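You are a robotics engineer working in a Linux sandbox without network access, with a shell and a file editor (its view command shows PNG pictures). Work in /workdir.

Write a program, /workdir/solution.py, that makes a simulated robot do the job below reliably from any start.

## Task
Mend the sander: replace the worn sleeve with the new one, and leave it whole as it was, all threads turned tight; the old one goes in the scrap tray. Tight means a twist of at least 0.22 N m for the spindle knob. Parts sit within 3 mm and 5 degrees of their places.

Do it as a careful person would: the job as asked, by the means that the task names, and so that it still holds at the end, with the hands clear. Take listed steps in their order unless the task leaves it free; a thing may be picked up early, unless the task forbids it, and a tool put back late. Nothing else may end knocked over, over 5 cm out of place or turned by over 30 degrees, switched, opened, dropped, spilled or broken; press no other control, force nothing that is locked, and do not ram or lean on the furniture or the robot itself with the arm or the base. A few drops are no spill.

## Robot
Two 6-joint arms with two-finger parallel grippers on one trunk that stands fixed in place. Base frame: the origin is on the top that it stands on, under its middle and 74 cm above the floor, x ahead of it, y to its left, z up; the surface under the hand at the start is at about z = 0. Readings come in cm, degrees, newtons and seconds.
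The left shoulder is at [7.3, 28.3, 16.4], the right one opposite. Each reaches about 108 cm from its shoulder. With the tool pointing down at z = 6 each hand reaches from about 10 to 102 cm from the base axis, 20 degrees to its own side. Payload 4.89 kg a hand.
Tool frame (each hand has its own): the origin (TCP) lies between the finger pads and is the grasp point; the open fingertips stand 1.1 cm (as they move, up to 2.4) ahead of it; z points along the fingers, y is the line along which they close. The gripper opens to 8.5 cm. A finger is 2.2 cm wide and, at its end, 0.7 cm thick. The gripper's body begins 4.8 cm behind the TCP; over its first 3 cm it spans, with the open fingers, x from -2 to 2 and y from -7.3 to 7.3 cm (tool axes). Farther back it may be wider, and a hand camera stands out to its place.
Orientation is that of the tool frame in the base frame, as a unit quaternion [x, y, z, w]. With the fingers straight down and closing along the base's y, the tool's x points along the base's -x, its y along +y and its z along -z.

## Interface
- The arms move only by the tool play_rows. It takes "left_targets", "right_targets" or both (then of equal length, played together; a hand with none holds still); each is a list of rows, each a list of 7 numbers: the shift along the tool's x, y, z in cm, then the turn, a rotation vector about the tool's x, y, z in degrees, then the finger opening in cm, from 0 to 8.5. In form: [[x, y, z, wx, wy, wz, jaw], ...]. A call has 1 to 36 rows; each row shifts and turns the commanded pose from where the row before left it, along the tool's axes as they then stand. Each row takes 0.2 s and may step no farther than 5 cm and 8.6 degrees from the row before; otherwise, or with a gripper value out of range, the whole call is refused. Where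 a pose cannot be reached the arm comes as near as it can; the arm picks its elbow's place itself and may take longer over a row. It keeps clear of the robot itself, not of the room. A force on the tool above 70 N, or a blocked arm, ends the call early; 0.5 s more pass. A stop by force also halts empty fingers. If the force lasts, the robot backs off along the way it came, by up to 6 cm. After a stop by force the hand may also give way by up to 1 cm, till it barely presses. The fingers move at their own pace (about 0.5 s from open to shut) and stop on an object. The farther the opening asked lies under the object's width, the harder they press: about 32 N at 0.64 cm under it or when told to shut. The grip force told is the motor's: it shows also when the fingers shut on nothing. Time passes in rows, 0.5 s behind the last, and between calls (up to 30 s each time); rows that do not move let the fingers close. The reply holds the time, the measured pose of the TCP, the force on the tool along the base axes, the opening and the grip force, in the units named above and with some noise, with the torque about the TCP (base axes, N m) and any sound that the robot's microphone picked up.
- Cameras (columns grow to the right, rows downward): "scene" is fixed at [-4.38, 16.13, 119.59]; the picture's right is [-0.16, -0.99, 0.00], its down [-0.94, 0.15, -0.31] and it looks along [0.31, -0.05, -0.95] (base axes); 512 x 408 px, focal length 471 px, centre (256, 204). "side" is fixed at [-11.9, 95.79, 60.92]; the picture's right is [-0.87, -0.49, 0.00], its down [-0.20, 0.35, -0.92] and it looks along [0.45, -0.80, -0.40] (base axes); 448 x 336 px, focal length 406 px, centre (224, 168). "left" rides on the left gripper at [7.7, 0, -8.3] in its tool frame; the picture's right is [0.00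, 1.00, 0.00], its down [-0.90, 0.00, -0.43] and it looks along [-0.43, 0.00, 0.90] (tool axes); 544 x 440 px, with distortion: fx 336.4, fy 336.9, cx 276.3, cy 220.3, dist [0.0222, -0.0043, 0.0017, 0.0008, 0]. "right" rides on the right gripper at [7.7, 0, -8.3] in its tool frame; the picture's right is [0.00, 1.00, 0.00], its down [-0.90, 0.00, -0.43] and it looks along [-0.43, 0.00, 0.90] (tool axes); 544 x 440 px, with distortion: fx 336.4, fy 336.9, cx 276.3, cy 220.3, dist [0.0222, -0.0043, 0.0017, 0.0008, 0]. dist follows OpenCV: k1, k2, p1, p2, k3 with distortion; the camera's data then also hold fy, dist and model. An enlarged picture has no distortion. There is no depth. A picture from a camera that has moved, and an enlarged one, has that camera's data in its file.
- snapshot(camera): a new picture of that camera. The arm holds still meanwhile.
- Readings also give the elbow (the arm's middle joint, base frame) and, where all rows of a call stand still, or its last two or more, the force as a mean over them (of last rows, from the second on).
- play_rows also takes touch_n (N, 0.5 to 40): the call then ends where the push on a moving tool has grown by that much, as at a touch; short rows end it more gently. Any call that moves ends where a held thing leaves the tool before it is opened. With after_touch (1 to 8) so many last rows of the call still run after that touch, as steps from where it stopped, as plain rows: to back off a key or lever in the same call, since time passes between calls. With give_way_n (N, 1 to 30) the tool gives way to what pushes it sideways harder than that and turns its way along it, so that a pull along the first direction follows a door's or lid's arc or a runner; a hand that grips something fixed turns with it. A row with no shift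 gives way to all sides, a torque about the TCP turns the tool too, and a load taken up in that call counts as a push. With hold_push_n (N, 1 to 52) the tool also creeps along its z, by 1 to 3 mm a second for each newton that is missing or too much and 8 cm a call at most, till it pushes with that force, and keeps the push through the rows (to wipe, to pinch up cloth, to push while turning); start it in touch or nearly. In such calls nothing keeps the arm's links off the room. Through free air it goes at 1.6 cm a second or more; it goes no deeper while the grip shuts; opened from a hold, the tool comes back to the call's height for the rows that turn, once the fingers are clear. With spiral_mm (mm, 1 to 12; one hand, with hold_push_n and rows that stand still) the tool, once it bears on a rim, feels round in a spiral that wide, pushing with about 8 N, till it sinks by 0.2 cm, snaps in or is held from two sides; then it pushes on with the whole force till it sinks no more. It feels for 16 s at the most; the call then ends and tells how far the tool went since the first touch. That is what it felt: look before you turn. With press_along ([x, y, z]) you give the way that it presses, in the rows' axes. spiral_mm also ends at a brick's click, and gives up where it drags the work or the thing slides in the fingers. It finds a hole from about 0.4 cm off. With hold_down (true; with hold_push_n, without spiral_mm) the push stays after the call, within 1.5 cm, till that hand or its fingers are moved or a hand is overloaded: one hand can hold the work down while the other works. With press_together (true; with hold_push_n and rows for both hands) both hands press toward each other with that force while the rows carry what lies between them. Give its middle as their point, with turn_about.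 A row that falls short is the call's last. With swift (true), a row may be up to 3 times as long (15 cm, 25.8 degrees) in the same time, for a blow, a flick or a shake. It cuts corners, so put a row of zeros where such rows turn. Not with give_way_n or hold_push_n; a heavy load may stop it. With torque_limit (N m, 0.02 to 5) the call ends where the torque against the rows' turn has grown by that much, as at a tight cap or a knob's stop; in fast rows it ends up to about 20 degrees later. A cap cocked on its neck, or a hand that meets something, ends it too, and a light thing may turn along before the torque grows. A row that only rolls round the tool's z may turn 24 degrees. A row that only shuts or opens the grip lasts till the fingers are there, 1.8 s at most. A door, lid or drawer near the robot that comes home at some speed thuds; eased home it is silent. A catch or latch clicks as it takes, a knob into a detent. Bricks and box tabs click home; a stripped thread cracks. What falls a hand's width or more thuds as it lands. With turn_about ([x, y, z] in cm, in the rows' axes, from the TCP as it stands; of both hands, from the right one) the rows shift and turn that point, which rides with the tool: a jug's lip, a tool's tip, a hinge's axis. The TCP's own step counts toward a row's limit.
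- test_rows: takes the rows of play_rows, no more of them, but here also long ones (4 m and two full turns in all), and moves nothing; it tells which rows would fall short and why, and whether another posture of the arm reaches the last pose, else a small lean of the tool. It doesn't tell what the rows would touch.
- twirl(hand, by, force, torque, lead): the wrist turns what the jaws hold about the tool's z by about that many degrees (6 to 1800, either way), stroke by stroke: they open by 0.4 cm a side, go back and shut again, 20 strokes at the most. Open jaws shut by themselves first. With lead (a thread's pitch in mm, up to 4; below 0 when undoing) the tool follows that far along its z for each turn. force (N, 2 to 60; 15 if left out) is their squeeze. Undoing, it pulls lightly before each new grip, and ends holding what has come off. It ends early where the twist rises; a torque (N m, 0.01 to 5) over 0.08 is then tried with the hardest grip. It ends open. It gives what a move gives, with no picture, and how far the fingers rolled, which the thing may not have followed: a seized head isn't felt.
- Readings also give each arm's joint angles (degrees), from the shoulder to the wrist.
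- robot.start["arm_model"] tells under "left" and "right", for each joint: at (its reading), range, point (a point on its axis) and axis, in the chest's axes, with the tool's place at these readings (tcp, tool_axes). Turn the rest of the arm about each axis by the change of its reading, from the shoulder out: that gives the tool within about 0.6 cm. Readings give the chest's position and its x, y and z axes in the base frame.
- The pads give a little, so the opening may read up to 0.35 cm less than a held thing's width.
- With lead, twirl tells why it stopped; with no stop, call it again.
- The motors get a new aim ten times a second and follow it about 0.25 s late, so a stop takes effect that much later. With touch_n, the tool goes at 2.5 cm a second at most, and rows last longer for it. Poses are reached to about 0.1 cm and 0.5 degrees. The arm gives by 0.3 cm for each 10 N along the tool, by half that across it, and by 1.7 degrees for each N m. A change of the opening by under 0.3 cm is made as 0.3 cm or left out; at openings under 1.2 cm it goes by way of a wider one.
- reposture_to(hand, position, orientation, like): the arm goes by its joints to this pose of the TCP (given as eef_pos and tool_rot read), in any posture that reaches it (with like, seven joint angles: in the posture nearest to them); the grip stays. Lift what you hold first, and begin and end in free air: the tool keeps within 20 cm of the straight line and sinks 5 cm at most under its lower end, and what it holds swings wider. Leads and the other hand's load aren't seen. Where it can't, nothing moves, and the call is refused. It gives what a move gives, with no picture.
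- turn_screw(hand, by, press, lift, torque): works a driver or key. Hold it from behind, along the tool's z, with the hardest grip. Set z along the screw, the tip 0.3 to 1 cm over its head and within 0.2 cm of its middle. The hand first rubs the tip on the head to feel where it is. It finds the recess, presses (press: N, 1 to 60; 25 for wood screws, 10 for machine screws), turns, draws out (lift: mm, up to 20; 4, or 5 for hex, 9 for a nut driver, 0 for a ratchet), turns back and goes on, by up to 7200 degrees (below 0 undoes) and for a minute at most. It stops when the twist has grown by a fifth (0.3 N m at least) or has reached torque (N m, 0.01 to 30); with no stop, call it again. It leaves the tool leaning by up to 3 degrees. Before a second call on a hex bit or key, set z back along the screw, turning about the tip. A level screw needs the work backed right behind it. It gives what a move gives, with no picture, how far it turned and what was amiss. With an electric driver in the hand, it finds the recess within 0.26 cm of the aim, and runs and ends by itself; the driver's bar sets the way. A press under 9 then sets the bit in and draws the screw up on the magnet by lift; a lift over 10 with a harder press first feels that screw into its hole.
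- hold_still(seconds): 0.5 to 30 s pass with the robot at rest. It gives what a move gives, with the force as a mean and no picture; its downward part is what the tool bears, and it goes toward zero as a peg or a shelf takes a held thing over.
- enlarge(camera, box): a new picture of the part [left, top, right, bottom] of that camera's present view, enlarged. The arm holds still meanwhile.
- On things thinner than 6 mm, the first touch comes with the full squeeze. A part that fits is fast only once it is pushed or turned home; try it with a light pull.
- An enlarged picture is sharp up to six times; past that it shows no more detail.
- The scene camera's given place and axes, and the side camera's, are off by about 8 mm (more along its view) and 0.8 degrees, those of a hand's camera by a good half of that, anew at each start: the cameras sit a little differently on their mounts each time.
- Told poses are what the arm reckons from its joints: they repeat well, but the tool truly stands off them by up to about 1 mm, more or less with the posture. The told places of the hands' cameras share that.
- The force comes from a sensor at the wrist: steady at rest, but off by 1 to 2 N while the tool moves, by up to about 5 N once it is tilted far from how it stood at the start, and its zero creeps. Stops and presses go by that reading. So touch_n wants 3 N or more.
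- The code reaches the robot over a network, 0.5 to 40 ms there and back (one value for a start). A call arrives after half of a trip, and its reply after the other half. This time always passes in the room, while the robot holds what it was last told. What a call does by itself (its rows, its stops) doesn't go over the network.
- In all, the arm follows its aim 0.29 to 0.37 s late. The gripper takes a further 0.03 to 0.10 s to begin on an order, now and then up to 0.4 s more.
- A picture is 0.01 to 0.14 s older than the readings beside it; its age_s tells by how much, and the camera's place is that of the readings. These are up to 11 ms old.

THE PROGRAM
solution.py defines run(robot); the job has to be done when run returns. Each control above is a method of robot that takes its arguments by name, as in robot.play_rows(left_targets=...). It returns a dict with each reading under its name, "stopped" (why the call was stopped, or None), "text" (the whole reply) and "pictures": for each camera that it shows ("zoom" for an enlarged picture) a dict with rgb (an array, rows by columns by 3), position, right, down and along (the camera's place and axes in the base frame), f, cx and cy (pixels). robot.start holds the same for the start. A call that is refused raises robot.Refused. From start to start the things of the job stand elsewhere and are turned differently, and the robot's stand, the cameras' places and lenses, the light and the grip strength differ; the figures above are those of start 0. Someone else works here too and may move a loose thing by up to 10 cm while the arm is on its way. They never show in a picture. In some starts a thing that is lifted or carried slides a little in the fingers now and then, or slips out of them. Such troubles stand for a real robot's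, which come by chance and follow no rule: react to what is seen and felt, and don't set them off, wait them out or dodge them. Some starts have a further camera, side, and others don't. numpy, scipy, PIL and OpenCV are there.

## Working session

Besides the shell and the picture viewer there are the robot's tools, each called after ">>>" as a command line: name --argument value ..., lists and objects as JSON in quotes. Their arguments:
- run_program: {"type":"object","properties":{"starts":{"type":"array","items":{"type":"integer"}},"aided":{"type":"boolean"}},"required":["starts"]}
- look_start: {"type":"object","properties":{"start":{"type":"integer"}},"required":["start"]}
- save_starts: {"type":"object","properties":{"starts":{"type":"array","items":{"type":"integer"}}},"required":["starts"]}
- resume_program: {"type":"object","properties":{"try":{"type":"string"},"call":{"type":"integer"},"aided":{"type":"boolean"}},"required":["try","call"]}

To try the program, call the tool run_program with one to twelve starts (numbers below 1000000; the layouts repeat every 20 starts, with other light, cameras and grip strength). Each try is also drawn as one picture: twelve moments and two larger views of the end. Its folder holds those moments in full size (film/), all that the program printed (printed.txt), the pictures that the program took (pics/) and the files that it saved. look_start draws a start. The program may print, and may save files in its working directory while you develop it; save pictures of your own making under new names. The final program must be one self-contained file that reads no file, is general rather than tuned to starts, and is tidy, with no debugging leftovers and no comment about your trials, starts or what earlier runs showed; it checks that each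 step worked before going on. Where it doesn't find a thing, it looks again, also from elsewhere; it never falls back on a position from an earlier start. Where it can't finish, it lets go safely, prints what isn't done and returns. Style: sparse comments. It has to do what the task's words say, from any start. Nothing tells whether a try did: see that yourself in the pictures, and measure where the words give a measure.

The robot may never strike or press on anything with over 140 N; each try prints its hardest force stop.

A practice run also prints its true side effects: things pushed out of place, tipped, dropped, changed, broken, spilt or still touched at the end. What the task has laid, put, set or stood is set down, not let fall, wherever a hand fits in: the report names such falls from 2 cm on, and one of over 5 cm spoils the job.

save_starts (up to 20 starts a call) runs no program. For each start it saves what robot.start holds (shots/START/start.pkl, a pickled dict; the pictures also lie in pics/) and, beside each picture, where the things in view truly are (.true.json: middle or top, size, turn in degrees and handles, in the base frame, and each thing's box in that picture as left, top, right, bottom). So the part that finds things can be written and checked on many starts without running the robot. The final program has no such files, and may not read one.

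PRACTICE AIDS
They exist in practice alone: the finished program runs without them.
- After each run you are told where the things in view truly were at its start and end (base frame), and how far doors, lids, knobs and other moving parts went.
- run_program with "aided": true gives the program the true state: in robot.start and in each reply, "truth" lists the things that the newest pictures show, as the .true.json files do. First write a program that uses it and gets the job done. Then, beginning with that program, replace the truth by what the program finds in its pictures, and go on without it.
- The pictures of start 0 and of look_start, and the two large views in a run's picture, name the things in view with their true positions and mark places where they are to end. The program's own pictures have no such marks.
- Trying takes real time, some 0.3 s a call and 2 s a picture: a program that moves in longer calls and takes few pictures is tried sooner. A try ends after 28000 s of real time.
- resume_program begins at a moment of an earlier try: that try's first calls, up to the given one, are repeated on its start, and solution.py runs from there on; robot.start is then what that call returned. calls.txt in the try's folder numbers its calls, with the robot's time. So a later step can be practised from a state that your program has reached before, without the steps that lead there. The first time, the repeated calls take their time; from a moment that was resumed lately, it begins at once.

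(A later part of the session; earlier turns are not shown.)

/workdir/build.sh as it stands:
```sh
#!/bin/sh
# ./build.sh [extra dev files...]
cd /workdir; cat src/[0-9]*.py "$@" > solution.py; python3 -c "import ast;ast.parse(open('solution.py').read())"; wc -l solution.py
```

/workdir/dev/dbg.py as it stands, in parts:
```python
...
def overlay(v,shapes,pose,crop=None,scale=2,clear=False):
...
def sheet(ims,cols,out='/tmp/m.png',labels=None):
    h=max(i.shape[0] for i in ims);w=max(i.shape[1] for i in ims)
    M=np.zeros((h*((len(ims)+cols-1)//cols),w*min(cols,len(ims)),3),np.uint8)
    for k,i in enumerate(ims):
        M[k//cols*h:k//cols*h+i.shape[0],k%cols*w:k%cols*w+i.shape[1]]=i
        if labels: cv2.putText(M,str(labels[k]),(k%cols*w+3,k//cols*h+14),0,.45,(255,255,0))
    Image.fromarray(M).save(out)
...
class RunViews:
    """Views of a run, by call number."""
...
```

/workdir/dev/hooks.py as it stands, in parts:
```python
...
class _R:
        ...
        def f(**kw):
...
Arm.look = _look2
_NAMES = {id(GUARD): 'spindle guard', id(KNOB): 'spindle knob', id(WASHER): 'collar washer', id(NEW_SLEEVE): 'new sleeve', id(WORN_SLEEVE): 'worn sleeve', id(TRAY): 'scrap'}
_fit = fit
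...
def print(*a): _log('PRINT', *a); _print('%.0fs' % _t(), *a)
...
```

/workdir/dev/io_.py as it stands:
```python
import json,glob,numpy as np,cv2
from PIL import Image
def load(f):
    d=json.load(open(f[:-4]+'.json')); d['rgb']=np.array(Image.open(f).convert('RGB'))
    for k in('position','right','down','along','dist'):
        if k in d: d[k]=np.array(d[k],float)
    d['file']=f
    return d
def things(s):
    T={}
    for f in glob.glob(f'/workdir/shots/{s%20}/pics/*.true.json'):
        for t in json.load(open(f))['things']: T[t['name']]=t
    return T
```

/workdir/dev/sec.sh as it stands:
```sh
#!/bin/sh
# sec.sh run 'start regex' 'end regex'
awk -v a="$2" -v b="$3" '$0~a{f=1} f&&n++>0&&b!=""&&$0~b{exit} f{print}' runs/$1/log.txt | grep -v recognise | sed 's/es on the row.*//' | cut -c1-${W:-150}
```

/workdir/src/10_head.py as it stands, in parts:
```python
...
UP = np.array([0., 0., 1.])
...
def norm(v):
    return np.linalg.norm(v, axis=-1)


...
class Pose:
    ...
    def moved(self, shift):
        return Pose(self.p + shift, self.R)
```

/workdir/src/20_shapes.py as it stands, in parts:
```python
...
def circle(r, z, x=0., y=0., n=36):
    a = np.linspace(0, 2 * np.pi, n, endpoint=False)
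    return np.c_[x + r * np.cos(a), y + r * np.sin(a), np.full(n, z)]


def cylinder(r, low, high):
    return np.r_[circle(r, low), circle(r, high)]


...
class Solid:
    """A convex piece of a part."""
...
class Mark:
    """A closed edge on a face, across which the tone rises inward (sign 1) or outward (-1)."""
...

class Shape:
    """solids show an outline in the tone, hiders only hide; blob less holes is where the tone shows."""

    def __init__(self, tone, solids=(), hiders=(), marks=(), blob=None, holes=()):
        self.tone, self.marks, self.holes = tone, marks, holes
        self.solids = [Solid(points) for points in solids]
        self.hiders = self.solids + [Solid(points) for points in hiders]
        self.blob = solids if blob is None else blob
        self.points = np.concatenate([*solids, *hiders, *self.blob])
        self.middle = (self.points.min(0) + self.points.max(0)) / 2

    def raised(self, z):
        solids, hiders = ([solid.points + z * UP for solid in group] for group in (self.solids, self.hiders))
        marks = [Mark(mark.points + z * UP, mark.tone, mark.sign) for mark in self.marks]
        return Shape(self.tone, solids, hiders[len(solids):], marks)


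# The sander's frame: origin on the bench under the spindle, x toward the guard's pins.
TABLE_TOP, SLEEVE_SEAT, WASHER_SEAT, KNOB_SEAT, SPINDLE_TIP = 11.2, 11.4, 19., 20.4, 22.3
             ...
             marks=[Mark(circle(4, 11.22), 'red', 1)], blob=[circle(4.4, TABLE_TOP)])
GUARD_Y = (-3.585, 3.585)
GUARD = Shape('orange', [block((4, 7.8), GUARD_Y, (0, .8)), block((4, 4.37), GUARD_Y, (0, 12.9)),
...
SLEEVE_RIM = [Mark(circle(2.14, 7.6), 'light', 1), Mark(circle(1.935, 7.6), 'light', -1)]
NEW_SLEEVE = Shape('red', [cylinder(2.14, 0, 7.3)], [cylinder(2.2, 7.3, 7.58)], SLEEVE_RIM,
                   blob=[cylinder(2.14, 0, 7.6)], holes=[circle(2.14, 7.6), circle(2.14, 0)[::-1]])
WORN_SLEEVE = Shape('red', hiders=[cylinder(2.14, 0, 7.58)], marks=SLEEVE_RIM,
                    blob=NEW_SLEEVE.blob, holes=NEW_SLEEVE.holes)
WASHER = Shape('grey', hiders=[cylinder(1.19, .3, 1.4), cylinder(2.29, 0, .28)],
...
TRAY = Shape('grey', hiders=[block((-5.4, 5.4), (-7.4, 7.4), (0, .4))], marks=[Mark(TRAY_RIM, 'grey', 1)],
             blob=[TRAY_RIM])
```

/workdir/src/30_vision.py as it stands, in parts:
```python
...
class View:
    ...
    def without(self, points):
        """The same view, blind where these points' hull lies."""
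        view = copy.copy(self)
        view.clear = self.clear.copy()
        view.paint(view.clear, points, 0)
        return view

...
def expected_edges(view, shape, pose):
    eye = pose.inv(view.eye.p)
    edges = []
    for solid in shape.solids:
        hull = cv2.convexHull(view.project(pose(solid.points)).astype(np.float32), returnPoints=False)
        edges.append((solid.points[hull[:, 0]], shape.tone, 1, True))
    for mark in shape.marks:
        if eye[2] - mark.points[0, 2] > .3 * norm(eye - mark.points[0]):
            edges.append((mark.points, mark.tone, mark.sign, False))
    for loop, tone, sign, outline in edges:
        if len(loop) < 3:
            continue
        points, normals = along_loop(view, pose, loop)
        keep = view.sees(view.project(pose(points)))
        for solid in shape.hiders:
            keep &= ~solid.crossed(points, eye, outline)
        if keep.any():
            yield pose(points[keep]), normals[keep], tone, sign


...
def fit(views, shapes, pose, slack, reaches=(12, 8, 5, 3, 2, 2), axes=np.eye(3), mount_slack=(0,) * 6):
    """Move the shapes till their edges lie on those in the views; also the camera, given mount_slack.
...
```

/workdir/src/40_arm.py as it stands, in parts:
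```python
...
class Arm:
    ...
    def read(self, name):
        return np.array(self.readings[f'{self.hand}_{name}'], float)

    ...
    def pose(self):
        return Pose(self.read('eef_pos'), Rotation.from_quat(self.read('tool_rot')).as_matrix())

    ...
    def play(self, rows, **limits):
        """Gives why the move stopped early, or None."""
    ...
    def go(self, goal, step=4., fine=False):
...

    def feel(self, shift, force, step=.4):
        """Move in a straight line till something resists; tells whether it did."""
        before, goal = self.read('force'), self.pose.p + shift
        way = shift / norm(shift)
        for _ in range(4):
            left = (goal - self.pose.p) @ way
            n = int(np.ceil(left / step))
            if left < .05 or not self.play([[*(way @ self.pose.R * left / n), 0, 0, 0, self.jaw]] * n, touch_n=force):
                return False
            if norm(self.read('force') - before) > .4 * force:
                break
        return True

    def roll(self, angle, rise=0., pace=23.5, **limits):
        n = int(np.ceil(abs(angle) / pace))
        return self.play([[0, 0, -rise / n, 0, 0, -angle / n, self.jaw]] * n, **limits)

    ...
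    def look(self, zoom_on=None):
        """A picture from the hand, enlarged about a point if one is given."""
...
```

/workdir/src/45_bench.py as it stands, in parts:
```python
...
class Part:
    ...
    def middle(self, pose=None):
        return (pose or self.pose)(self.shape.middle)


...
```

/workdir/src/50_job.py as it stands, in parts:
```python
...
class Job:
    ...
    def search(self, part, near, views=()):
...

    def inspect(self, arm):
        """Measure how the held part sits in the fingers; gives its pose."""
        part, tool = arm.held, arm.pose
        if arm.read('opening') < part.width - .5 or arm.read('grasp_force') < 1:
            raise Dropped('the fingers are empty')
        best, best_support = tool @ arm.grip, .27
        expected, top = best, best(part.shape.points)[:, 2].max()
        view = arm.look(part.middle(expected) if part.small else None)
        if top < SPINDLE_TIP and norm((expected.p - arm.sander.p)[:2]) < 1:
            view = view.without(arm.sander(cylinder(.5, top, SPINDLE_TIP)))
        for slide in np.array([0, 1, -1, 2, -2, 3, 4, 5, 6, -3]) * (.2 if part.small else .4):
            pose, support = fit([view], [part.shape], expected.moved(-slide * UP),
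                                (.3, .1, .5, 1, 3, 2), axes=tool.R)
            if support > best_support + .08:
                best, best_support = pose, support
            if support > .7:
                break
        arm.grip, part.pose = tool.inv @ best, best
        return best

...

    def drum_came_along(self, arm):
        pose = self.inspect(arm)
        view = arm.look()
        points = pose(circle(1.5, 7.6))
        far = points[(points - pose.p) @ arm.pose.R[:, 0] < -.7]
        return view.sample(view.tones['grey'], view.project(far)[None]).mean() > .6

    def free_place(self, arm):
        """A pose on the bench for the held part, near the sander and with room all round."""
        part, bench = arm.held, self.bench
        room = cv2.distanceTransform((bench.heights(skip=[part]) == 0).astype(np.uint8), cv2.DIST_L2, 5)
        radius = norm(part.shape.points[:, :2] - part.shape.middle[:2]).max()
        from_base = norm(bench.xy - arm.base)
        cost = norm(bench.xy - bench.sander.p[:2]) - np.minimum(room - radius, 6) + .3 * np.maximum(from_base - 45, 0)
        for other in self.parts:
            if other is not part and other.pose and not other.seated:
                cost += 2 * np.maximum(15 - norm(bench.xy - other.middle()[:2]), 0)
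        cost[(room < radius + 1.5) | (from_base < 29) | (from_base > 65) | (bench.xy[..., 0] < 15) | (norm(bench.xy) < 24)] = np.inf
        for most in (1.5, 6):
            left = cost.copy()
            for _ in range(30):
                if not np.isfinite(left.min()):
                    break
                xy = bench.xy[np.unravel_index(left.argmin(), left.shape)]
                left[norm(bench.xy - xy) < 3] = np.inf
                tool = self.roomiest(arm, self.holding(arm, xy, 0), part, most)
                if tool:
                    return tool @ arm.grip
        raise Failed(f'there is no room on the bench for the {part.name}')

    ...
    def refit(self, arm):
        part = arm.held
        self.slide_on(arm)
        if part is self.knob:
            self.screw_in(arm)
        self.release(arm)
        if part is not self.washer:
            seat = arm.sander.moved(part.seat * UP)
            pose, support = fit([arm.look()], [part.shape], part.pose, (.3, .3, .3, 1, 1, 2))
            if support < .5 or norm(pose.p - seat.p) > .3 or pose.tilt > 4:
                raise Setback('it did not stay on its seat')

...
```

View /tmp/m.png

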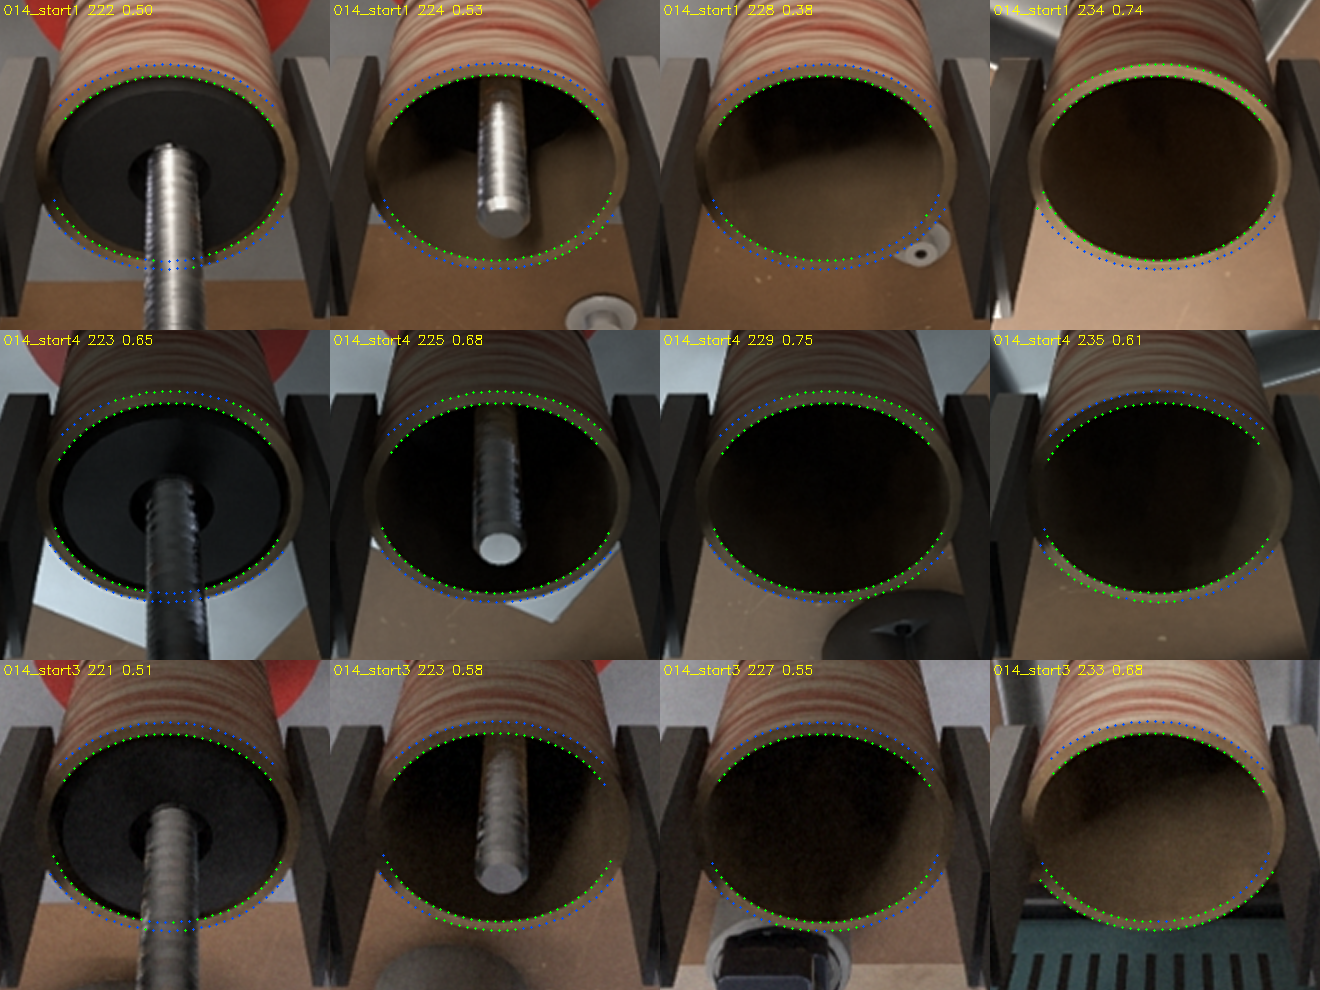

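```bash
cd /workdir; cat > dev/ins.py <<'E'
import sys,re
for run in sys.argv[1:]:
    L=open(f'/workdir/runs/{run}/log.txt').read().split('\n'); out=[]; on=False
    for i,l in enumerate(L):
        if '> slide_on' in l: on=True; out.append('|'); lastv=None; continue
        if on and re.search(r'> |fit refit',l): on=False
        if on and 'touch_n' in l:
            m=re.search(r'p\[(.*?)\] F\[(.*?)\]',l); z=m.group(1).split(', ')[2]
            out.append(z+('*' if 'row' in l or 'asked' in l else '')+'(%s)'%m.group(2).replace(' ',''))
    print(run,' '.join(out))
E
python3 dev/ins.py 014_start1 014_start4 014_start3 014_start9; dev/sec.sh 014_start1 '> take right new' '> screw_in' | awk '/fit inspect/{if($5==v||$6==v)next; v=($5~/^v/)?$5:$6} {print}' | sed -n '12,90p'
```

```text
014_start1 | 19.14*(-0.4,0.1,0.7) 19.09*(-0.3,-0.1,1.0) 19.05*(0.3,-0.3,0.7) 19.02*(0.1,0.1,1.0) | 21.94*(0.2,0.0,1.3) 21.94*(0.3,-0.5,0.8) 21.94*(0.2,-0.4,0.8) 21.94*(0.2,-0.7,0.7) | 24.26*(0.3,0.3,1.1) 24.26*(0.1,0.4,0.9) 24.26*(-0.2,0.3,1.0) 24.26*(0.3,0.0,1.2) | 27.09*(0.1,-0.4,-1.1) 27.04*(0.4,-0.3,0.1) 27.04*(-0.2,-0.1,1.1)
014_start4 | 19.2*(0.3,0.7,0.8) 19.19*(0.3,1.1,1.6) 19.18*(0.2,0.8,1.1) 19.17*(0.2,1.0,1.3) | 22.0*(0.7,-0.3,1.5) | 24.38*(0.2,0.0,1.4) 24.38*(0.1,0.0,2.0) | 27.03*(1.0,0.4,0.8)
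014_start3 | 19.27*(0.0,0.2,1.1) 19.27*(0.1,0.0,1.3) 19.24*(0.0,0.3,1.0) 19.24*(0.1,0.0,1.2) | 21.93*(-0.2,-0.2,1.1) 21.93*(0.1,0.0,1.4) 21.93*(0.1,-0.2,1.3) 21.93*(0.2,-0.1,1.0) | 25.58*(0.1,0.1,1.3) 25.58*(0.5,0.2,1.5) 25.58*(0.3,0.2,1.4) 25.58*(0.4,0.2,1.3) 25.48*(-0.2,0.4,-0.6) 24.33*(0.2,-0.5,1.1) 24.33*(0.2,-0.7,1.3) 24.34*(0.5,-0.2,1.0) | 27.02*(0.0,0.0,1.3)
014_start9 | 19.47*(0.4,0.5,-0.5) 19.14*(-0.1,0.3,0.6) 19.14*(-0.1,0.2,0.6) 19.13*(0.3,0.2,0.7) | 21.88*(0.1,0.8,1.4) 21.87*(0.4,0.8,1.2) 21.87*(0.4,0.9,0.5) 21.87*(0.7,0.7,0.4) | 24.45*(-0.2,0.5,0.6) 24.45*(0.3,1.0,0.7) 24.45*(0.1,0.8,0.5) 24.45*(-0.1,0.7,0.6) | 26.96*(0.0,1.1,0.0) 26.96*(-0.4,1.1,0.4)
 280.1 < take True
 281.2    #263 r n2  p[38.71, -21.36, 9.86] F[0.3, -0.3, -0.4] M-0.040 op4.24 g6.0  
 281.2   fit inspect new sleeve v264 sup 1.00 [ 38.72 -21.33   2.  ] y2.0 t0.2 d [-0.01  0.    0.  ] ERR [ 0.02  0.06 -0.  ] tilt 0
 281.2 > slide_on right
 283.6    #267 r n8  p[38.64, -21.37, 31.68] F[-0.4, 0.2, -0.5] M-0.010 op4.24 g5.5  
 285.7    #268 r n7  p[28.17, -3.94, 31.6] F[0.3, -0.1, 0.0] M0.000 op4.24 g6.2  
 286.5    #269 r n1  p[28.17, -4.0, 28.83] F[0.0, -0.1, 0.2] M-0.010 op4.24 g6.3  
 286.5   fit inspect new sleeve v270 sup 0.86 [28.22 -4.   20.97] y30.2 t0.1 d [ 0.02 -0.03  0.  ] ERR [ 0.02  0.1  -0.03] tilt 0
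 287.5    #271 r n2  p[28.19, -4.0, 27.2] F[0.1, 0.1, 0.3] M0.000 op4.24 g5.5  
 288.3    #272 r n1  p[28.09, -3.91, 27.31] F[0.0, -0.1, 0.0] M0.000 op4.24 g5.7  
 289.2    #273 r n1  p[28.19, -4.02, 27.28] F[0.2, -0.2, 0.0] M0.000 op4.24 g5.9  
 290.0    #274 r n1  p[28.12, -3.94, 27.19] F[0.5, 0.1, 0.5] M-0.010 op4.24 g6.4  
 295.1    #275 r n22 {'touch_n': 4.5} p[28.23, -3.99, 19.14] F[-0.4, 0.1, 0.7] M0.010 op4.2 g5.3 
 296.2    #276 r n1 {'touch_n': 4.5} p[28.23, -3.98, 19.09] F[-0.3, -0.1, 1.0] M0.020 op4.2 g5.7 
 297.2    #277 r n1 {'touch_n': 4.5} p[28.22, -4.0, 19.05] F[0.3, -0.3, 0.7] M0.020 op4.2 g6.1 
 298.2    #278 r n1 {'touch_n': 4.5} p[28.22, -3.99, 19.02] F[0.1, 0.1, 1.0] M0.020 op4.2 g5.9 
 298.2   fit inspect new sleeve v279 sup 0.64 [28.26 -3.93 11.35] y29.6 t0.3 d [-0.03  0.1   0.18] ERR [-0.02  0.06 -0.05] tilt 0
 299.4    #280 r n1  p[28.22, -3.99, 19.02] F[0.0, -0.1, 0.5] M0.020 op6.28 g0.1  
 300.8    #281 r n4  p[28.21, -4.02, 24.02] F[-0.1, -0.2, -0.3] M-0.040 op6.28 g0.0  
 300.8   fit refit new sleeve v282 sup 0.54 [28.25 -3.99 11.42] y29.5 t0.3 d [-0.01 -0.07  0.07] ERR [-0.04 -0.    0.02] tilt 0
 300.8 > take right washer [ 35.   -36.03   2.87] y60.0 t180.0
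 301.9    #284 r n1  p[28.21, -4.02, 24.01] F[-0.2, -0.2, -0.3] M-0.050 op4.2 g0.0  
 302.8    #286 r n1  p[28.17, -4.05, 26.1] F[0.0, -0.2, 0.2] M-0.020 op4.2 g0.1  
 305.4    #287 r n9  p[35.2, -35.99, 26.11] F[-0.2, 0.6, -0.2] M-0.010 op4.2 g0.0  
 307.0    #288 r n5  p[34.89, -36.05, 7.89] F[-0.2, 0.0, 0.2] M0.020 op4.2 g0.0  
 307.0   fit confirm collar washer v289 sup 0.77 [ 35.   -35.97  -0.01] y-58.9 t0.1 d [0.01 0.06 0.02] ERR [ 0.    0.13 -0.01] tilt 0
 307.9    #290 r n1  p[35.02, -35.92, 7.36] F[0.1, -0.2, 0.7] M0.000 op4.2 g0.0  
 308.7    #291 r n1  p[35.0, -36.03, 7.39] F[-0.1, 0.0, 0.5] M0.020 op4.2 g0.1  
 311.1    #292 r n9 {'touch_n': 6} p[35.04, -36.02, 2.97] F[0.1, -0.2, 0.4] M-0.010 op4.2 g0.0  
 311.9    #293 r n1  p[35.05, -35.9, 2.85] F[-0.1, -0.5, 0.5] M-0.010 op4.2 g0.1  
 312.7    #294 r n1  p[35.02, -35.99, 2.94] F[0.3, -0.2, 0.4] M-0.010 op4.2 g0.1  
 313.5    #295 r n1  p[35.05, -36.02, 2.87] F[-0.1, -0.3, 0.4] M0.000 op4.2 g0.1  
 314.3    #296 r n1  p[34.93, -35.9, 2.87] F[0.1, -0.4, 0.2] M0.000 op4.2 g0.2  
 314.3   fit confirm collar washer v297 sup 0.00 [ 34.98 -35.99  -0.01] y-58.9 t0.1 d [-0.02 -0.02 -0.  ] ERR [-4.92  3.71 -0.01] tilt 0
 315.4    #298 r n2  p[34.97, -35.92, 7.89] F[0.1, -0.3, -0.1] M0.000 op4.2 g0.1  
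 315.4 < take False
 315.4 > search washer 
 317.8    #300 r n8  p[34.93, -36.01, 37.99] F[-0.2, -0.2, -0.2] M-0.020 op4.2 g0.0  
 318.8    #301 r n2  p[32.11, -40.05, 37.99] F[0.3, 0.2, 0.2] M-0.020 op4.2 g0.0  
 318.8 > take right washer [ 39.87 -39.62   2.9 ] y60.0 t180.0
 320.1    #305 r n2  p[39.95, -39.55, 37.95] F[-0.2, 0.0, 0.6] M0.000 op4.2 g0.0  
 322.3    #306 r n8  p[39.91, -39.65, 7.96] F[-0.1, 0.1, 0.7] M0.010 op4.2 g0.1  
 322.3   fit confirm collar washer v307 sup 0.77 [ 39.96 -39.61   0.  ] y0.2 t0.2 d [0.09 0.01 0.  ] ERR [0.06 0.09 0.  ] tilt 0
 323.2    #308 r n1  p[40.01, -39.66, 7.34] F[0.0, -0.1, 0.3] M-0.020 op4.2 g0.1  
 324.0    #309 r n1  p[40.03, -39.67, 7.36] F[-0.3, -0.1, 0.4] M0.000 op4.2 g0.0  
 324.8    #310 r n1  p[39.91, -39.57, 7.47] F[0.1, -0.4, 0.1] M0.000 op4.2 g0.1  
 325.6    #311 r n1  p[40.01, -39.57, 7.38] F[0.1, 0.3, 0.1] M0.000 op4.2 g0.0  
 328.0    #312 r n9 {'touch_n': 6} p[39.96, -39.57, 2.95] F[-0.1, 0.0, 0.6] M0.010 op4.2 g0.0  
 328.0   fit confirm collar washer v313 sup 0.72 [ 39.97 -39.59  -0.01] y1.1 t0.1 d [ 0.01  0.02 -0.01] ERR [ 0.08  0.11 -0.01] tilt 0
 329.1    #314 r n1  p[39.96, -39.56, 2.96] F[-0.1, -0.1, 0.4] M0.010 op2.28 g29.6  
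 329.1   fit inspect collar washer v315 sup 0.67 [ 39.89 -39.58  -0.01] y1.5 t0.2 d [-0.08  0.01  0.  ] ERR [-0.    0.12 -0.01] tilt 0
 329.1 < take True
 330.4    #316 r n2  p[39.93, -39.56, 4.98] F[0.3, 0.0, -0.6] M-0.010 op2.28 g29.6  
 330.4   fit inspect collar washer v317 sup 0.59 [ 39.91 -39.59   2.02] y1.7 t0.2 d [ 0.05 -0.01  0.  ] ERR [0.02 0.01 0.02] tilt 0
 330.4 > slide_on right
 333.1    #320 r n8  p[39.88, -39.67, 27.18] F[0.0, 0.1, -0.6] M-0.020 op2.28 g29.8  
 336.3    #321 r n13  p[28.19, -3.96, 27.21] F[0.0, -0.6, -0.3] M0.000 op2.28 g29.7  
 336.3   fit inspect collar washer v322 sup 0.74 [28.23 -3.95 24.23] y60.0 t0.1 d [ 0.03  0.03 -0.02] ERR [0.03 0.05 0.03] tilt 0
 337.4    #323 r n2  p[28.16, -4.02, 25.7] F[-0.4, 0.1, 0.0] M0.020 op2.28 g30.1  
 338.2    #324 r n1  p[28.17, -3.91, 25.72] F[-0.4, -0.4, 0.4] M0.010 op2.28 g29.7  
 339.0    #325 r n1  p[28.16, -4.05, 25.7] F[-0.5, -0.4, 0.0] M0.010 op2.28 g30.0  
 339.8    #326 r n1  p[28.16, -3.92, 25.7] F[0.1, -0.2, 0.3] M0.010 op2.28 g29.7  
 342.8    #327 r n11 {'touch_n': 4.5} p[28.14, -3.85, 21.94] F[0.2, 0.0, 1.3] M0.020 op2.2 g30.5 
 343.8    #328 r n1 {'touch_n': 4.5} p[28.13, -3.88, 21.94] F[0.3, -0.5, 0.8] M0.020 op2.2 g29.7 
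 344.8    #329 r n1 {'touch_n': 4.5} p[28.13, -3.88, 21.94] F[0.2, -0.4, 0.8] M0.010 op2.2 g29.5 
 345.8    #330 r n1 {'touch_n': 4.5} p[28.13, -3.88, 21.94] F[0.2, -0.7, 0.7] M0.020 op2.2 g29.7 
 345.8   fit inspect collar washer v331 sup 0.65 [28.17 -3.91 19.01] y59.9 t0.2 d [-0.01 -0.05  0.05] ERR [-0.03  0.09  0.01] tilt 0
 347.1    #332 r n1  p[28.13, -3.87, 21.94] F[0.5, -0.8, 0.4] M0.020 op4.24 g0.1  
 348.5    #333 r n4  p[28.18, -3.91, 26.93] F[0.1, 0.0, -0.1] M-0.010 op4.24 g0.0  
 348.5 > take right knob [ 27.98 -22.96   3.18] y90.0 t180.0
 349.6    #335 r n1  p[28.18, -3.91, 26.93] F[0.3, -0.3, -0.3] M-0.020 op5.04 g0.1  
 351.2    #337 r n5  p[27.96, -22.96, 27.04] F[0.1, 0.6, 0.2] M0.000 op5.04 g0.1  
 353.0    #338 r n5  p[27.94, -23.16, 8.12] F[0.1, -0.3, 1.0] M0.030 op5.04 g0.0  
 353.0   fit confirm spindle knob v339 sup 1.00 [ 27.96 -22.94  -0.02] y-165.1 t0.3 d [0.   0.02 0.  ] ERR [-0.03  0.06 -0.04] tilt 0
 353.8    #340 r n1  p[28.05, -22.94, 7.72] F[0.0, -0.2, 0.3] M0.020 op5.04 g0.0  
 356.2    #341 r n9 {'touch_n': 6} p[28.01, -22.91, 3.38] F[-0.2, -0.2, 0.7] M-0.030 op5.04 g0.0  
 357.0    #342 r n1  p[28.02, -22.91, 3.17] F[0.1, -0.3, 0.4] M0.000 op5.04 g0.1  
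 357.0   fit confirm spindle knob v343 sup 1.00 [ 28.01 -22.92  -0.02] y-165.4 t0.2 d [0.04 0.02 0.  ] ERR [ 0.01  0.08 -0.04] tilt 0
 358.7    #344 r n1  p[28.03, -22.94, 3.12] F[0.1, 0.3, 0.3] M0.010 op3.4 g29.8  
```

```bash
cd /workdir; python3 - <<'E'
p='src/20_shapes.py'; s=open(p).read()
old=s[s.index("class Shape:"):s.index("# The sander's frame")]
new='''class Shape:
    """solids show an outline, hiders only hide; blob less holes is where the tone shows."""

    def __init__(self, tone, solids=(), hiders=(), marks=(), blob=None, holes=(), outline=None):
        self.tone, self.outline, self.marks, self.holes = tone, outline or tone, marks, holes
        self.solids = [Solid(points) for points in solids]
        self.hiders = self.solids + [Solid(points) for points in hiders]
        self.blob = solids if blob is None else blob
        self.points = np.concatenate([*solids, *hiders, *self.blob])
        self.middle = (self.points.min(0) + self.points.max(0)) / 2

    def raised(self, z):
        solids, hiders = ([solid.points + z * UP for solid in group] for group in (self.solids, self.hiders))
        marks = [Mark(mark.points + z * UP, mark.tone, mark.sign) for mark in self.marks]
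        return Shape(self.tone, solids, hiders[len(solids):], marks, outline=self.outline)


'''
s=s.replace(old,new)
s=s.replace("""WORN_SLEEVE = Shape('red', hiders=[cylinder(2.14, 0, 7.58)], marks=SLEEVE_RIM,
                    blob=NEW_SLEEVE.blob, holes=NEW_SLEEVE.holes)""","""WORN_SLEEVE = Shape('red', [cylinder(2.14, 0, 7.3)], [cylinder(2.2, 7.3, 7.58)], SLEEVE_RIM[1:],
                    blob=NEW_SLEEVE.blob, holes=NEW_SLEEVE.holes, outline='any')""")
s=s.replace("GUARD_Y =","SPINDLE_END = Shape('grey', marks=[Mark(circle(.29, SPINDLE_TIP), 'light')], blob=[circle(.29, SPINDLE_TIP)])\nGUARD_Y =")
open(p,'w').write(s)
p='src/30_vision.py'; s=open(p).read()
s=s.replace("shape.tone, 1, True))","shape.outline, 1, True))")
open(p,'w').write(s)
p='src/40_arm.py'; s=open(p).read()
old=s[s.index("    def feel("):s.index("    def roll(")]
new='''    def feel(self, shift, force, step=.4):
        """Move in a straight line till something resists twice at one place; tells whether it did."""
        goal, way = self.pose.p + shift, shift / norm(shift)
        for touches in range(6):
            before = self.pose.p
            left = (goal - before) @ way
            n = int(np.ceil(left / step))
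            if left < .05 or not self.play([[*(way @ self.pose.R * left / n), 0, 0, 0, self.jaw]] * n, touch_n=force):
                return False
            if touches and (self.pose.p - before) @ way < .1:
                break
        return True

'''
s=s.replace(old,new)
open(p,'w').write(s)
p='src/50_job.py'; s=open(p).read()
old=s[s.index("    def drum_came_along"):s.index("    def free_place")]
new='''    def drum_came_along(self, arm):
        """The spindle's end shows inside the half-drawn sleeve, unless the drum hides it."""
        arm.go(arm.pose.moved((SLEEVE_SEAT + 4.8 - self.inspect(arm).p[2]) * UP), step=1.5)
        view = arm.look(zoom_on=arm.sander(SPINDLE_TIP * UP))
        return fit([view], [SPINDLE_END], arm.sander, (.15, .15, .05, 0, 0, 0))[1] < .3

'''
s=s.replace(old,new)
s=s.replace("""            pose, support = fit([arm.look()], [part.shape], part.pose, (.3, .3, .3, 1, 1, 2))
            if support < .5 or""","""            pose, support = fit([self.spindle_hidden(arm.look(), part, seat)], [part.shape], part.pose,
                                (.3, .3, .3, 1, 1, 2))
            if support < .4 or""")
s=s.replace("""        expected, top = best, best(part.shape.points)[:, 2].max()
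        view = arm.look(part.middle(expected) if part.small else None)
        if top < SPINDLE_TIP and norm((expected.p - arm.sander.p)[:2]) < 1:
            view = view.without(arm.sander(cylinder(.5, top, SPINDLE_TIP)))
""","""        expected = best
        view = self.spindle_hidden(arm.look(part.middle(expected) if part.small else None), part, expected)
""")
s=s.replace("""    def inspect(self, arm):
""","""    def spindle_hidden(self, view, part, pose):
        \"\"\"The view without what shows of the spindle above a part that sits on it.\"\"\"
        top, sander = pose(part.shape.points)[:, 2].max(), self.bench.sander
        if top < SPINDLE_TIP and norm((pose.p - sander.p)[:2]) < 1:
            return view.without(sander(cylinder(.6, top, SPINDLE_TIP)))
        return view

    def inspect(self, arm):
""")
s=s.replace("            if support > .7:\n                break\n        arm.grip","            if support > .62:\n                break\n        arm.grip")
open(p,'w').write(s)
p='dev/hooks.py'; s=open(p).read()
s=s.replace("id(TRAY): 'scrap'}","id(TRAY): 'scrap', id(SPINDLE_END): 'tip'}")
open(p,'w').write(s)
E
./build.sh dev/hooks.py
```

```text
1237 solution.py
```

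>>> run_program --starts '[20,22,25,26,27,28,30,31,32,33,34,35]' --aided true

```text
start 20: the program ran to its end; ended at 325 s after 302 calls; force stops 0; side effects: none; picture: runs/015_start20/film.png
truly, at the start (base frame, cm): new sleeve middle [27.1, -17.9, 3.8], turned -77.0 degrees; collar washer middle [23.2, 6.0, 19.7], turned -90.0 degrees; spindle guard middle [25.9, 6.0, 19.0], turned -90.0 degrees; spindle knob middle [23.2, 6.0, 21.6], turned -90.0 degrees; worn sleeve middle [23.2, 6.0, 15.2], turned -90.0 degrees; scrap top [25.2, 31.0, 0.4], turned -87.0 degrees; leaflet middle [55.3, 41.1, 13.3], turned -85.0 degrees
truly, at the end (base frame, cm): rubber drum middle [23.2, 6.0, 15.2], turned -89.0 degrees; new sleeve middle [27.1, -17.9, 3.8], turned -77.0 degrees; collar washer middle [18.9, -14.9, 0.7], turned -1.0 degrees; spindle guard middle [43.0, 4.2, 7.8], turned -105.0 degrees; spindle knob middle [40.9, -12.8, 1.2], turned -52.0 degrees; worn sleeve middle [23.2, 6.0, 15.2], turned -89.0 degrees; scrap top [25.2, 31.0, 0.4], turned -87.0 degrees; leaflet middle [55.3, 41.1, 13.3], turned -85.0 degrees
253s worn sleeve: the drum came up with it; trying again
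269s worn sleeve: the drum came up with it; trying again
284s worn sleeve: the drum came up with it; trying again
301s worn sleeve: the drum came up with it; trying again
315s worn sleeve: the drum came up with it; trying again
320s Not done: scrap the worn sleeve and what follows (the worn sleeve could not be handled).

start 22: the program ran to its end; ended at 332 s after 299 calls; force stops 0; side effects: none; picture: runs/015_start22/film.png
truly, at the start (base frame, cm): new sleeve middle [19.3, -21.0, 3.8], turned 95.0 degrees; collar washer middle [23.2, 6.0, 19.7], turned -90.0 degrees; spindle guard middle [25.9, 6.0, 19.0], turned -90.0 degrees; spindle knob middle [23.2, 6.0, 21.6], turned -90.0 degrees; worn sleeve middle [23.2, 6.0, 15.2], turned -90.0 degrees; scrap top [25.2, 31.0, 0.4], turned -87.0 degrees
truly, at the end (base frame, cm): rubber drum middle [23.2, 6.0, 15.2], turned -90.0 degrees; new sleeve middle [19.3, -21.0, 3.8], turned 95.0 degrees; collar washer middle [47.9, -11.1, 0.7], turned -150.0 degrees; spindle guard middle [33.0, -14.1, 7.8], turned -121.0 degrees; spindle knob middle [42.0, 2.9, 1.2], turned 42.0 degrees; worn sleeve middle [23.2, 6.1, 15.2], turned -89.0 degrees; scrap top [25.2, 31.0, 0.4], turned -87.0 degrees; leaflet middle [53.8, 46.0, 13.3], turned -88.0 degrees
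250s worn sleeve: the drum came up with it; trying again
269s worn sleeve: the drum came up with it; trying again
286s worn sleeve: the drum came up with it; trying again
305s worn sleeve: the drum came up with it; trying again
322s worn sleeve: the drum came up with it; trying again
327s Not done: scrap the worn sleeve and what follows (the worn sleeve could not be handled).

start 25: the program ran to its end; ended at 359 s after 296 calls; force stops 0; side effects: none; picture: runs/015_start25/film.png
truly, at the start (base frame, cm): new sleeve middle [38.8, -45.2, 3.8], turned -10.0 degrees; collar washer middle [28.2, -9.0, 19.7], turned -90.0 degrees; spindle guard middle [30.9, -9.0, 19.0], turned -90.0 degrees; spindle knob middle [28.2, -9.0, 21.6], turned -90.0 degrees; worn sleeve middle [28.2, -9.0, 15.2], turned -90.0 degrees; scrap top [30.2, 16.0, 0.4], turned -87.0 degrees
truly, at the end (base frame, cm): 
209s washer: it slipped out of the fingers; trying again
357s Not done: take the washer off and what follows (the washer could not be gripped).

start 26: the program ran to its end; ended at 523 s after 464 calls; force stops 0; side effects: none; picture: runs/015_start26/film.png
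truly, at the start (base frame, cm): new sleeve middle [43.3, -22.9, 3.8], turned -113.0 degrees; collar washer middle [33.2, -4.0, 19.7], turned -90.0 degrees; spindle guard middle [35.9, -4.0, 19.0], turned -90.0 degrees; spindle knob middle [33.2, -4.0, 21.6], turned -90.0 degrees; worn sleeve middle [33.2, -4.0, 15.2], turned -90.0 degrees; scrap top [35.2, 21.0, 0.4], turned -87.0 degrees
truly, at the end (base frame, cm): new sleeve middle [33.2, -4.0, 15.2], turned -84.0 degrees; collar washer middle [33.2, -3.9, 19.7], turned -113.0 degrees; spindle guard middle [35.9, -4.0, 19.0], turned -90.0 degrees; spindle knob middle [33.2, -4.0, 21.6], turned 66.0 degrees; worn sleeve middle [35.1, 20.9, 4.2], turned -58.0 degrees; scrap top [35.2, 21.0, 0.4], turned -87.0 degrees
518s The sander is mended.

start 27: the program ran to its end; ended at 479 s after 423 calls; force stops 0; side effects: none; picture: runs/015_start27/film.png
truly, at the start (base frame, cm): new sleeve middle [28.6, -15.9, 3.8], turned 172.0 degrees; collar washer middle [33.2, 1.0, 19.7], turned -90.0 degrees; spindle guard middle [35.9, 1.0, 19.0], turned -90.0 degrees; spindle knob middle [33.2, 1.0, 21.6], turned -90.0 degrees; worn sleeve middle [33.2, 1.0, 15.2], turned -90.0 degrees; scrap top [35.2, 26.0, 0.4], turned -87.0 degrees; leaflet middle [62.1, 36.8, 13.3], turned -75.0 degrees; scrap tray middle [35.2, 26.0, 1.5], turned -87.0 degrees
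truly, at the end (base frame, cm): new sleeve middle [33.2, 0.9, 15.2], turned -174.0 degrees; collar washer middle [33.2, 0.9, 19.7], turned -144.0 degrees; spindle guard middle [35.9, 1.1, 19.0], turned -90.0 degrees; spindle knob middle [33.2, 1.0, 21.6], turned 73.0 degrees; worn sleeve middle [35.2, 26.0, 4.2], turned -27.0 degrees
474s The sander is mended.

start 28: the program ran to its end; ended at 330 s after 296 calls; force stops 0; side effects: none; picture: runs/015_start28/film.png
truly, at the start (base frame, cm): new sleeve middle [29.9, -18.4, 3.8], turned -45.0 degrees; collar washer middle [23.2, 1.0, 19.7], turned -90.0 degrees; spindle guard middle [25.9, 1.0, 19.0], turned -90.0 degrees; spindle knob middle [23.2, 1.0, 21.6], turned -90.0 degrees; worn sleeve middle [23.2, 1.0, 15.2], turned -90.0 degrees; scrap top [25.2, 26.0, 0.4], turned -87.0 degrees; leaflet middle [51.2, 30.4, 13.3], turned -80.0 degrees
truly, at the end (base frame, cm): rubber drum middle [23.2, 1.0, 15.2], turned -92.0 degrees; new sleeve middle [29.9, -18.4, 3.8], turned -45.0 degrees; collar washer middle [36.0, -32.0, 0.7], turned -150.0 degrees; spindle guard middle [43.0, -3.0, 7.8], turned -105.0 degrees; spindle knob middle [44.8, -17.9, 1.2], turned 11.0 degrees; worn sleeve middle [23.3, 1.0, 15.2], turned -93.0 degrees; scrap top [25.2, 26.0, 0.4], turned -87.0 degrees; leaflet middle [51.2, 30.4, 13.3], turned -80.0 degrees
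255s worn sleeve: the drum came up with it; trying again
271s worn sleeve: the drum came up with it; trying again
288s worn sleeve: the drum came up with it; trying again
304s worn sleeve: the drum came up with it; trying again
320s worn sleeve: the drum came up with it; trying again
325s Not done: scrap the worn sleeve and what follows (the worn sleeve could not be handled).

start 30: the program ran to its end; ended at 542 s after 492 calls; force stops 0; side effects: none; picture: runs/015_start30/film.png
truly, at the start (base frame, cm): new sleeve middle [39.1, -28.4, 3.8], turned 163.0 degrees; collar washer middle [28.2, -4.0, 19.7], turned -90.0 degrees; spindle guard middle [30.9, -4.0, 19.0], turned -90.0 degrees; spindle knob middle [28.2, -4.0, 21.6], turned -90.0 degrees; worn sleeve middle [28.2, -4.0, 15.2], turned -90.0 degrees; scrap top [30.2, 21.0, 0.4], turned -87.0 degrees
truly, at the end (base frame, cm): new sleeve middle [28.2, -4.0, 15.2], turned -168.0 degrees; collar washer middle [28.2, -3.9, 19.7], turned -95.0 degrees; spindle guard middle [30.9, -3.9, 19.0], turned -90.0 degrees; spindle knob middle [28.2, -4.0, 21.6], turned 91.0 degrees; worn sleeve middle [30.2, 21.1, 4.2], turned -4.0 degrees; leaflet middle [55.1, 33.9, 13.3], turned -86.0 degrees
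251s worn sleeve: the drum came up with it; trying again
267s worn sleeve: the drum came up with it; trying again
283s worn sleeve: the drum came up with it; trying again
536s The sander is mended.

start 31: the program ran to its end; ended at 312 s after 286 calls; force stops 0; side effects: none; picture: runs/015_start31/film.png
truly, at the start (base frame, cm): new sleeve middle [30.1, -21.1, 3.8], turned -37.0 degrees; collar washer middle [23.2, -4.0, 19.7], turned -90.0 degrees; spindle guard middle [25.9, -4.0, 19.0], turned -90.0 degrees; spindle knob middle [23.2, -4.0, 21.6], turned -90.0 degrees; worn sleeve middle [23.2, -4.0, 15.2], turned -90.0 degrees; scrap top [25.2, 21.0, 0.4], turned -87.0 degrees
truly, at the end (base frame, cm): rubber drum middle [23.2, -4.0, 15.2], turned -91.0 degrees; new sleeve middle [30.1, -21.1, 3.8], turned -37.0 degrees; collar washer middle [36.0, -35.0, 0.7], turned -142.0 degrees; spindle guard middle [43.0, -6.1, 7.8], turned -106.0 degrees; spindle knob middle [45.0, -21.0, 1.2], turned 11.0 degrees; worn sleeve middle [23.3, -4.0, 15.2], turned -90.0 degrees; scrap top [25.2, 21.0, 0.4], turned -87.0 degrees; leaflet middle [45.9, 28.2, 13.3], turned -92.0 degrees
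241s worn sleeve: the drum came up with it; trying again
256s worn sleeve: the drum came up with it; trying again
271s worn sleeve: the drum came up with it; trying again
284s worn sleeve: the drum came up with it; trying again
302s worn sleeve: the drum came up with it; trying again
307s Not done: scrap the worn sleeve and what follows (the worn sleeve could not be handled).

start 32: the program ran to its end; ended at 514 s after 446 calls; force stops 0; side effects: none; picture: runs/015_start32/film.png
truly, at the start (base frame, cm): new sleeve middle [17.7, -19.1, 3.8], turned -76.0 degrees; collar washer middle [23.2, 1.0, 19.7], turned -90.0 degrees; spindle guard middle [25.9, 1.0, 19.0], turned -90.0 degrees; spindle knob middle [23.2, 1.0, 21.6], turned -90.0 degrees; worn sleeve middle [23.2, 1.0, 15.2], turned -90.0 degrees; scrap top [25.2, 26.0, 0.4], turned -87.0 degrees; leaflet middle [47.6, 35.9, 13.3], turned -81.0 degrees
truly, at the end (base frame, cm): new sleeve middle [23.2, 1.0, 15.2], turned -60.0 degrees; collar washer middle [23.2, 1.0, 19.7], turned -105.0 degrees; spindle guard middle [25.9, 1.0, 19.0], turned -90.0 degrees; spindle knob middle [23.2, 1.0, 21.6], turned 72.0 degrees; worn sleeve middle [25.4, 26.0, 4.2], turned -44.0 degrees; scrap top [25.2, 26.0, 0.4], turned -87.0 degrees; leaflet middle [47.6, 35.9, 13.3], turned -81.0 degrees
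509s The sander is mended.

start 33: the program ran to its end; ended at 378 s after 359 calls; force stops 0; side effects: none; picture: runs/015_start33/film.png
truly, at the start (base frame, cm): new sleeve middle [19.8, -20.7, 3.8], turned -130.0 degrees; collar washer middle [28.2, 6.0, 19.7], turned -90.0 degrees; spindle guard middle [30.9, 6.0, 19.0], turned -90.0 degrees; spindle knob middle [28.2, 6.0, 21.6], turned -90.0 degrees; worn sleeve middle [28.2, 6.0, 15.2], turned -90.0 degrees; scrap top [30.2, 31.0, 0.4], turned -87.0 degrees; leaflet middle [54.7, 45.0, 13.3], turned -86.0 degrees
truly, at the end (base frame, cm): rubber drum middle [28.2, 6.0, 15.2], turned -90.0 degrees; new sleeve middle [19.8, -20.7, 3.8], turned -130.0 degrees; collar washer middle [33.2, -30.0, 0.7], turned 165.0 degrees; spindle guard middle [34.1, -15.0, 7.8], turned -106.0 degrees; spindle knob middle [47.1, 1.9, 1.2], turned 42.0 degrees; worn sleeve middle [28.3, 6.0, 15.2], turned -85.0 degrees; scrap top [30.2, 31.0, 0.4], turned -87.0 degrees; leaflet middle [54.7, 45.0, 13.3], turned -86.0 degrees
218s washer: it does not stand on the surface; trying again
296s worn sleeve: the drum came up with it; trying again
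310s worn sleeve: the drum came up with it; trying again
329s worn sleeve: the drum came up with it; trying again
349s worn sleeve: the drum came up with it; trying again
368s worn sleeve: the drum came up with it; trying again
373s Not done: scrap the worn sleeve and what follows (the worn sleeve could not be handled).

start 34: the program ran to its end; ended at 521 s after 464 calls; force stops 0; side effects: none; picture: runs/015_start34/film.png
truly, at the start (base frame, cm): new sleeve middle [19.2, -14.2, 3.8], turned 52.0 degrees; collar washer middle [33.2, -4.0, 19.7], turned -90.0 degrees; spindle guard middle [35.9, -4.0, 19.0], turned -90.0 degrees; spindle knob middle [33.2, -4.0, 21.6], turned -90.0 degrees; worn sleeve middle [33.2, -4.0, 15.2], turned -90.0 degrees; scrap top [35.2, 21.0, 0.4], turned -87.0 degrees; leaflet middle [54.0, 33.0, 13.3], turned -93.0 degrees
truly, at the end (base frame, cm): new sleeve middle [33.2, -3.9, 15.2], turned 50.0 degrees; collar washer middle [33.3, -4.0, 19.7], turned 29.0 degrees; spindle guard middle [35.9, -3.9, 19.0], turned -90.0 degrees; spindle knob middle [33.2, -4.0, 21.6], turned 68.0 degrees; worn sleeve middle [35.3, 21.0, 4.2], turned -27.0 degrees; scrap top [35.2, 21.0, 0.4], turned -87.0 degrees; leaflet middle [54.0, 33.0, 13.3], turned -93.0 degrees
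258s worn sleeve: the drum came up with it; trying again
277s worn sleeve: the drum came up with it; trying again
516s The sander is mended.

start 35: the program ran to its end; ended at 487 s after 429 calls; force stops 0; side effects: none; picture: runs/015_start35/film.png
truly, at the start (base frame, cm): new sleeve middle [27.2, -11.9, 3.8], turned 53.0 degrees; collar washer middle [23.2, 6.0, 19.7], turned -90.0 degrees; spindle guard middle [25.9, 6.0, 19.0], turned -90.0 degrees; spindle knob middle [23.2, 6.0, 21.6], turned -90.0 degrees; worn sleeve middle [23.2, 6.0, 15.2], turned -90.0 degrees; scrap top [25.2, 31.0, 0.4], turned -87.0 degrees; leaflet middle [44.1, 43.1, 13.3], turned -85.0 degrees
truly, at the end (base frame, cm): new sleeve middle [23.2, 5.9, 15.2], turned 70.0 degrees; collar washer middle [23.2, 6.0, 19.7], turned -91.0 degrees; spindle guard middle [25.9, 6.0, 19.0], turned -90.0 degrees; spindle knob middle [23.2, 6.0, 21.6], turned 178.0 degrees; worn sleeve middle [25.3, 31.1, 4.2], turned -120.0 degrees; scrap top [25.2, 31.0, 0.4], turned -87.0 degrees; leaflet middle [44.1, 43.1, 13.3], turned -85.0 degrees
482s The sander is mended.
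```

```bash
cd /workdir; python3 - <<'E'
exec(open('/workdir/dev/dbg.py').read())
ims=[];lab=[]
for s in (20,22,26,27,28,30,31,32,33,34,35):
    R=RunViews('015_start%d'%s)
    r=[r for r in R.recs if r['fits'] and r['fits'][0][0]=='tip'][0]
    v=R.view(r['n']); f=r['fits'][0]
    ims.append(overlay(v,[SPINDLE_END],Pose(*f[3]),crop=320,scale=1)); lab.append('%s %.2f'%(s,f[4]))
    t=r['truth']; print(s,t.get('rubber drum',{}).get('centre'),t['worn sleeve']['centre'])
sheet(ims,4,labels=lab)
E
```

```text
20 [23.2, 6.0, 15.2] [23.3, 5.9, 20.0]
22 [23.2, 6.0, 15.2] [23.2, 6.1, 19.9]
26 [33.2, -4.0, 15.2] [33.2, -4.0, 20.0]
27 [33.2, 1.0, 15.2] [33.2, 1.1, 19.7]
28 [23.2, 1.0, 15.2] [23.2, 1.1, 19.6]
30 [28.2, -4.0, 15.2] [28.2, -4.0, 20.0]
31 [23.2, -4.0, 15.2] [23.3, -3.9, 19.9]
32 [23.2, 1.0, 15.2] [23.1, 0.9, 20.1]
33 [28.2, 6.0, 15.2] [28.2, 6.0, 20.0]
34 [33.2, -4.0, 15.2] [33.2, -4.0, 19.9]
35 [23.2, 6.0, 15.2] [23.2, 6.0, 20.0]
```

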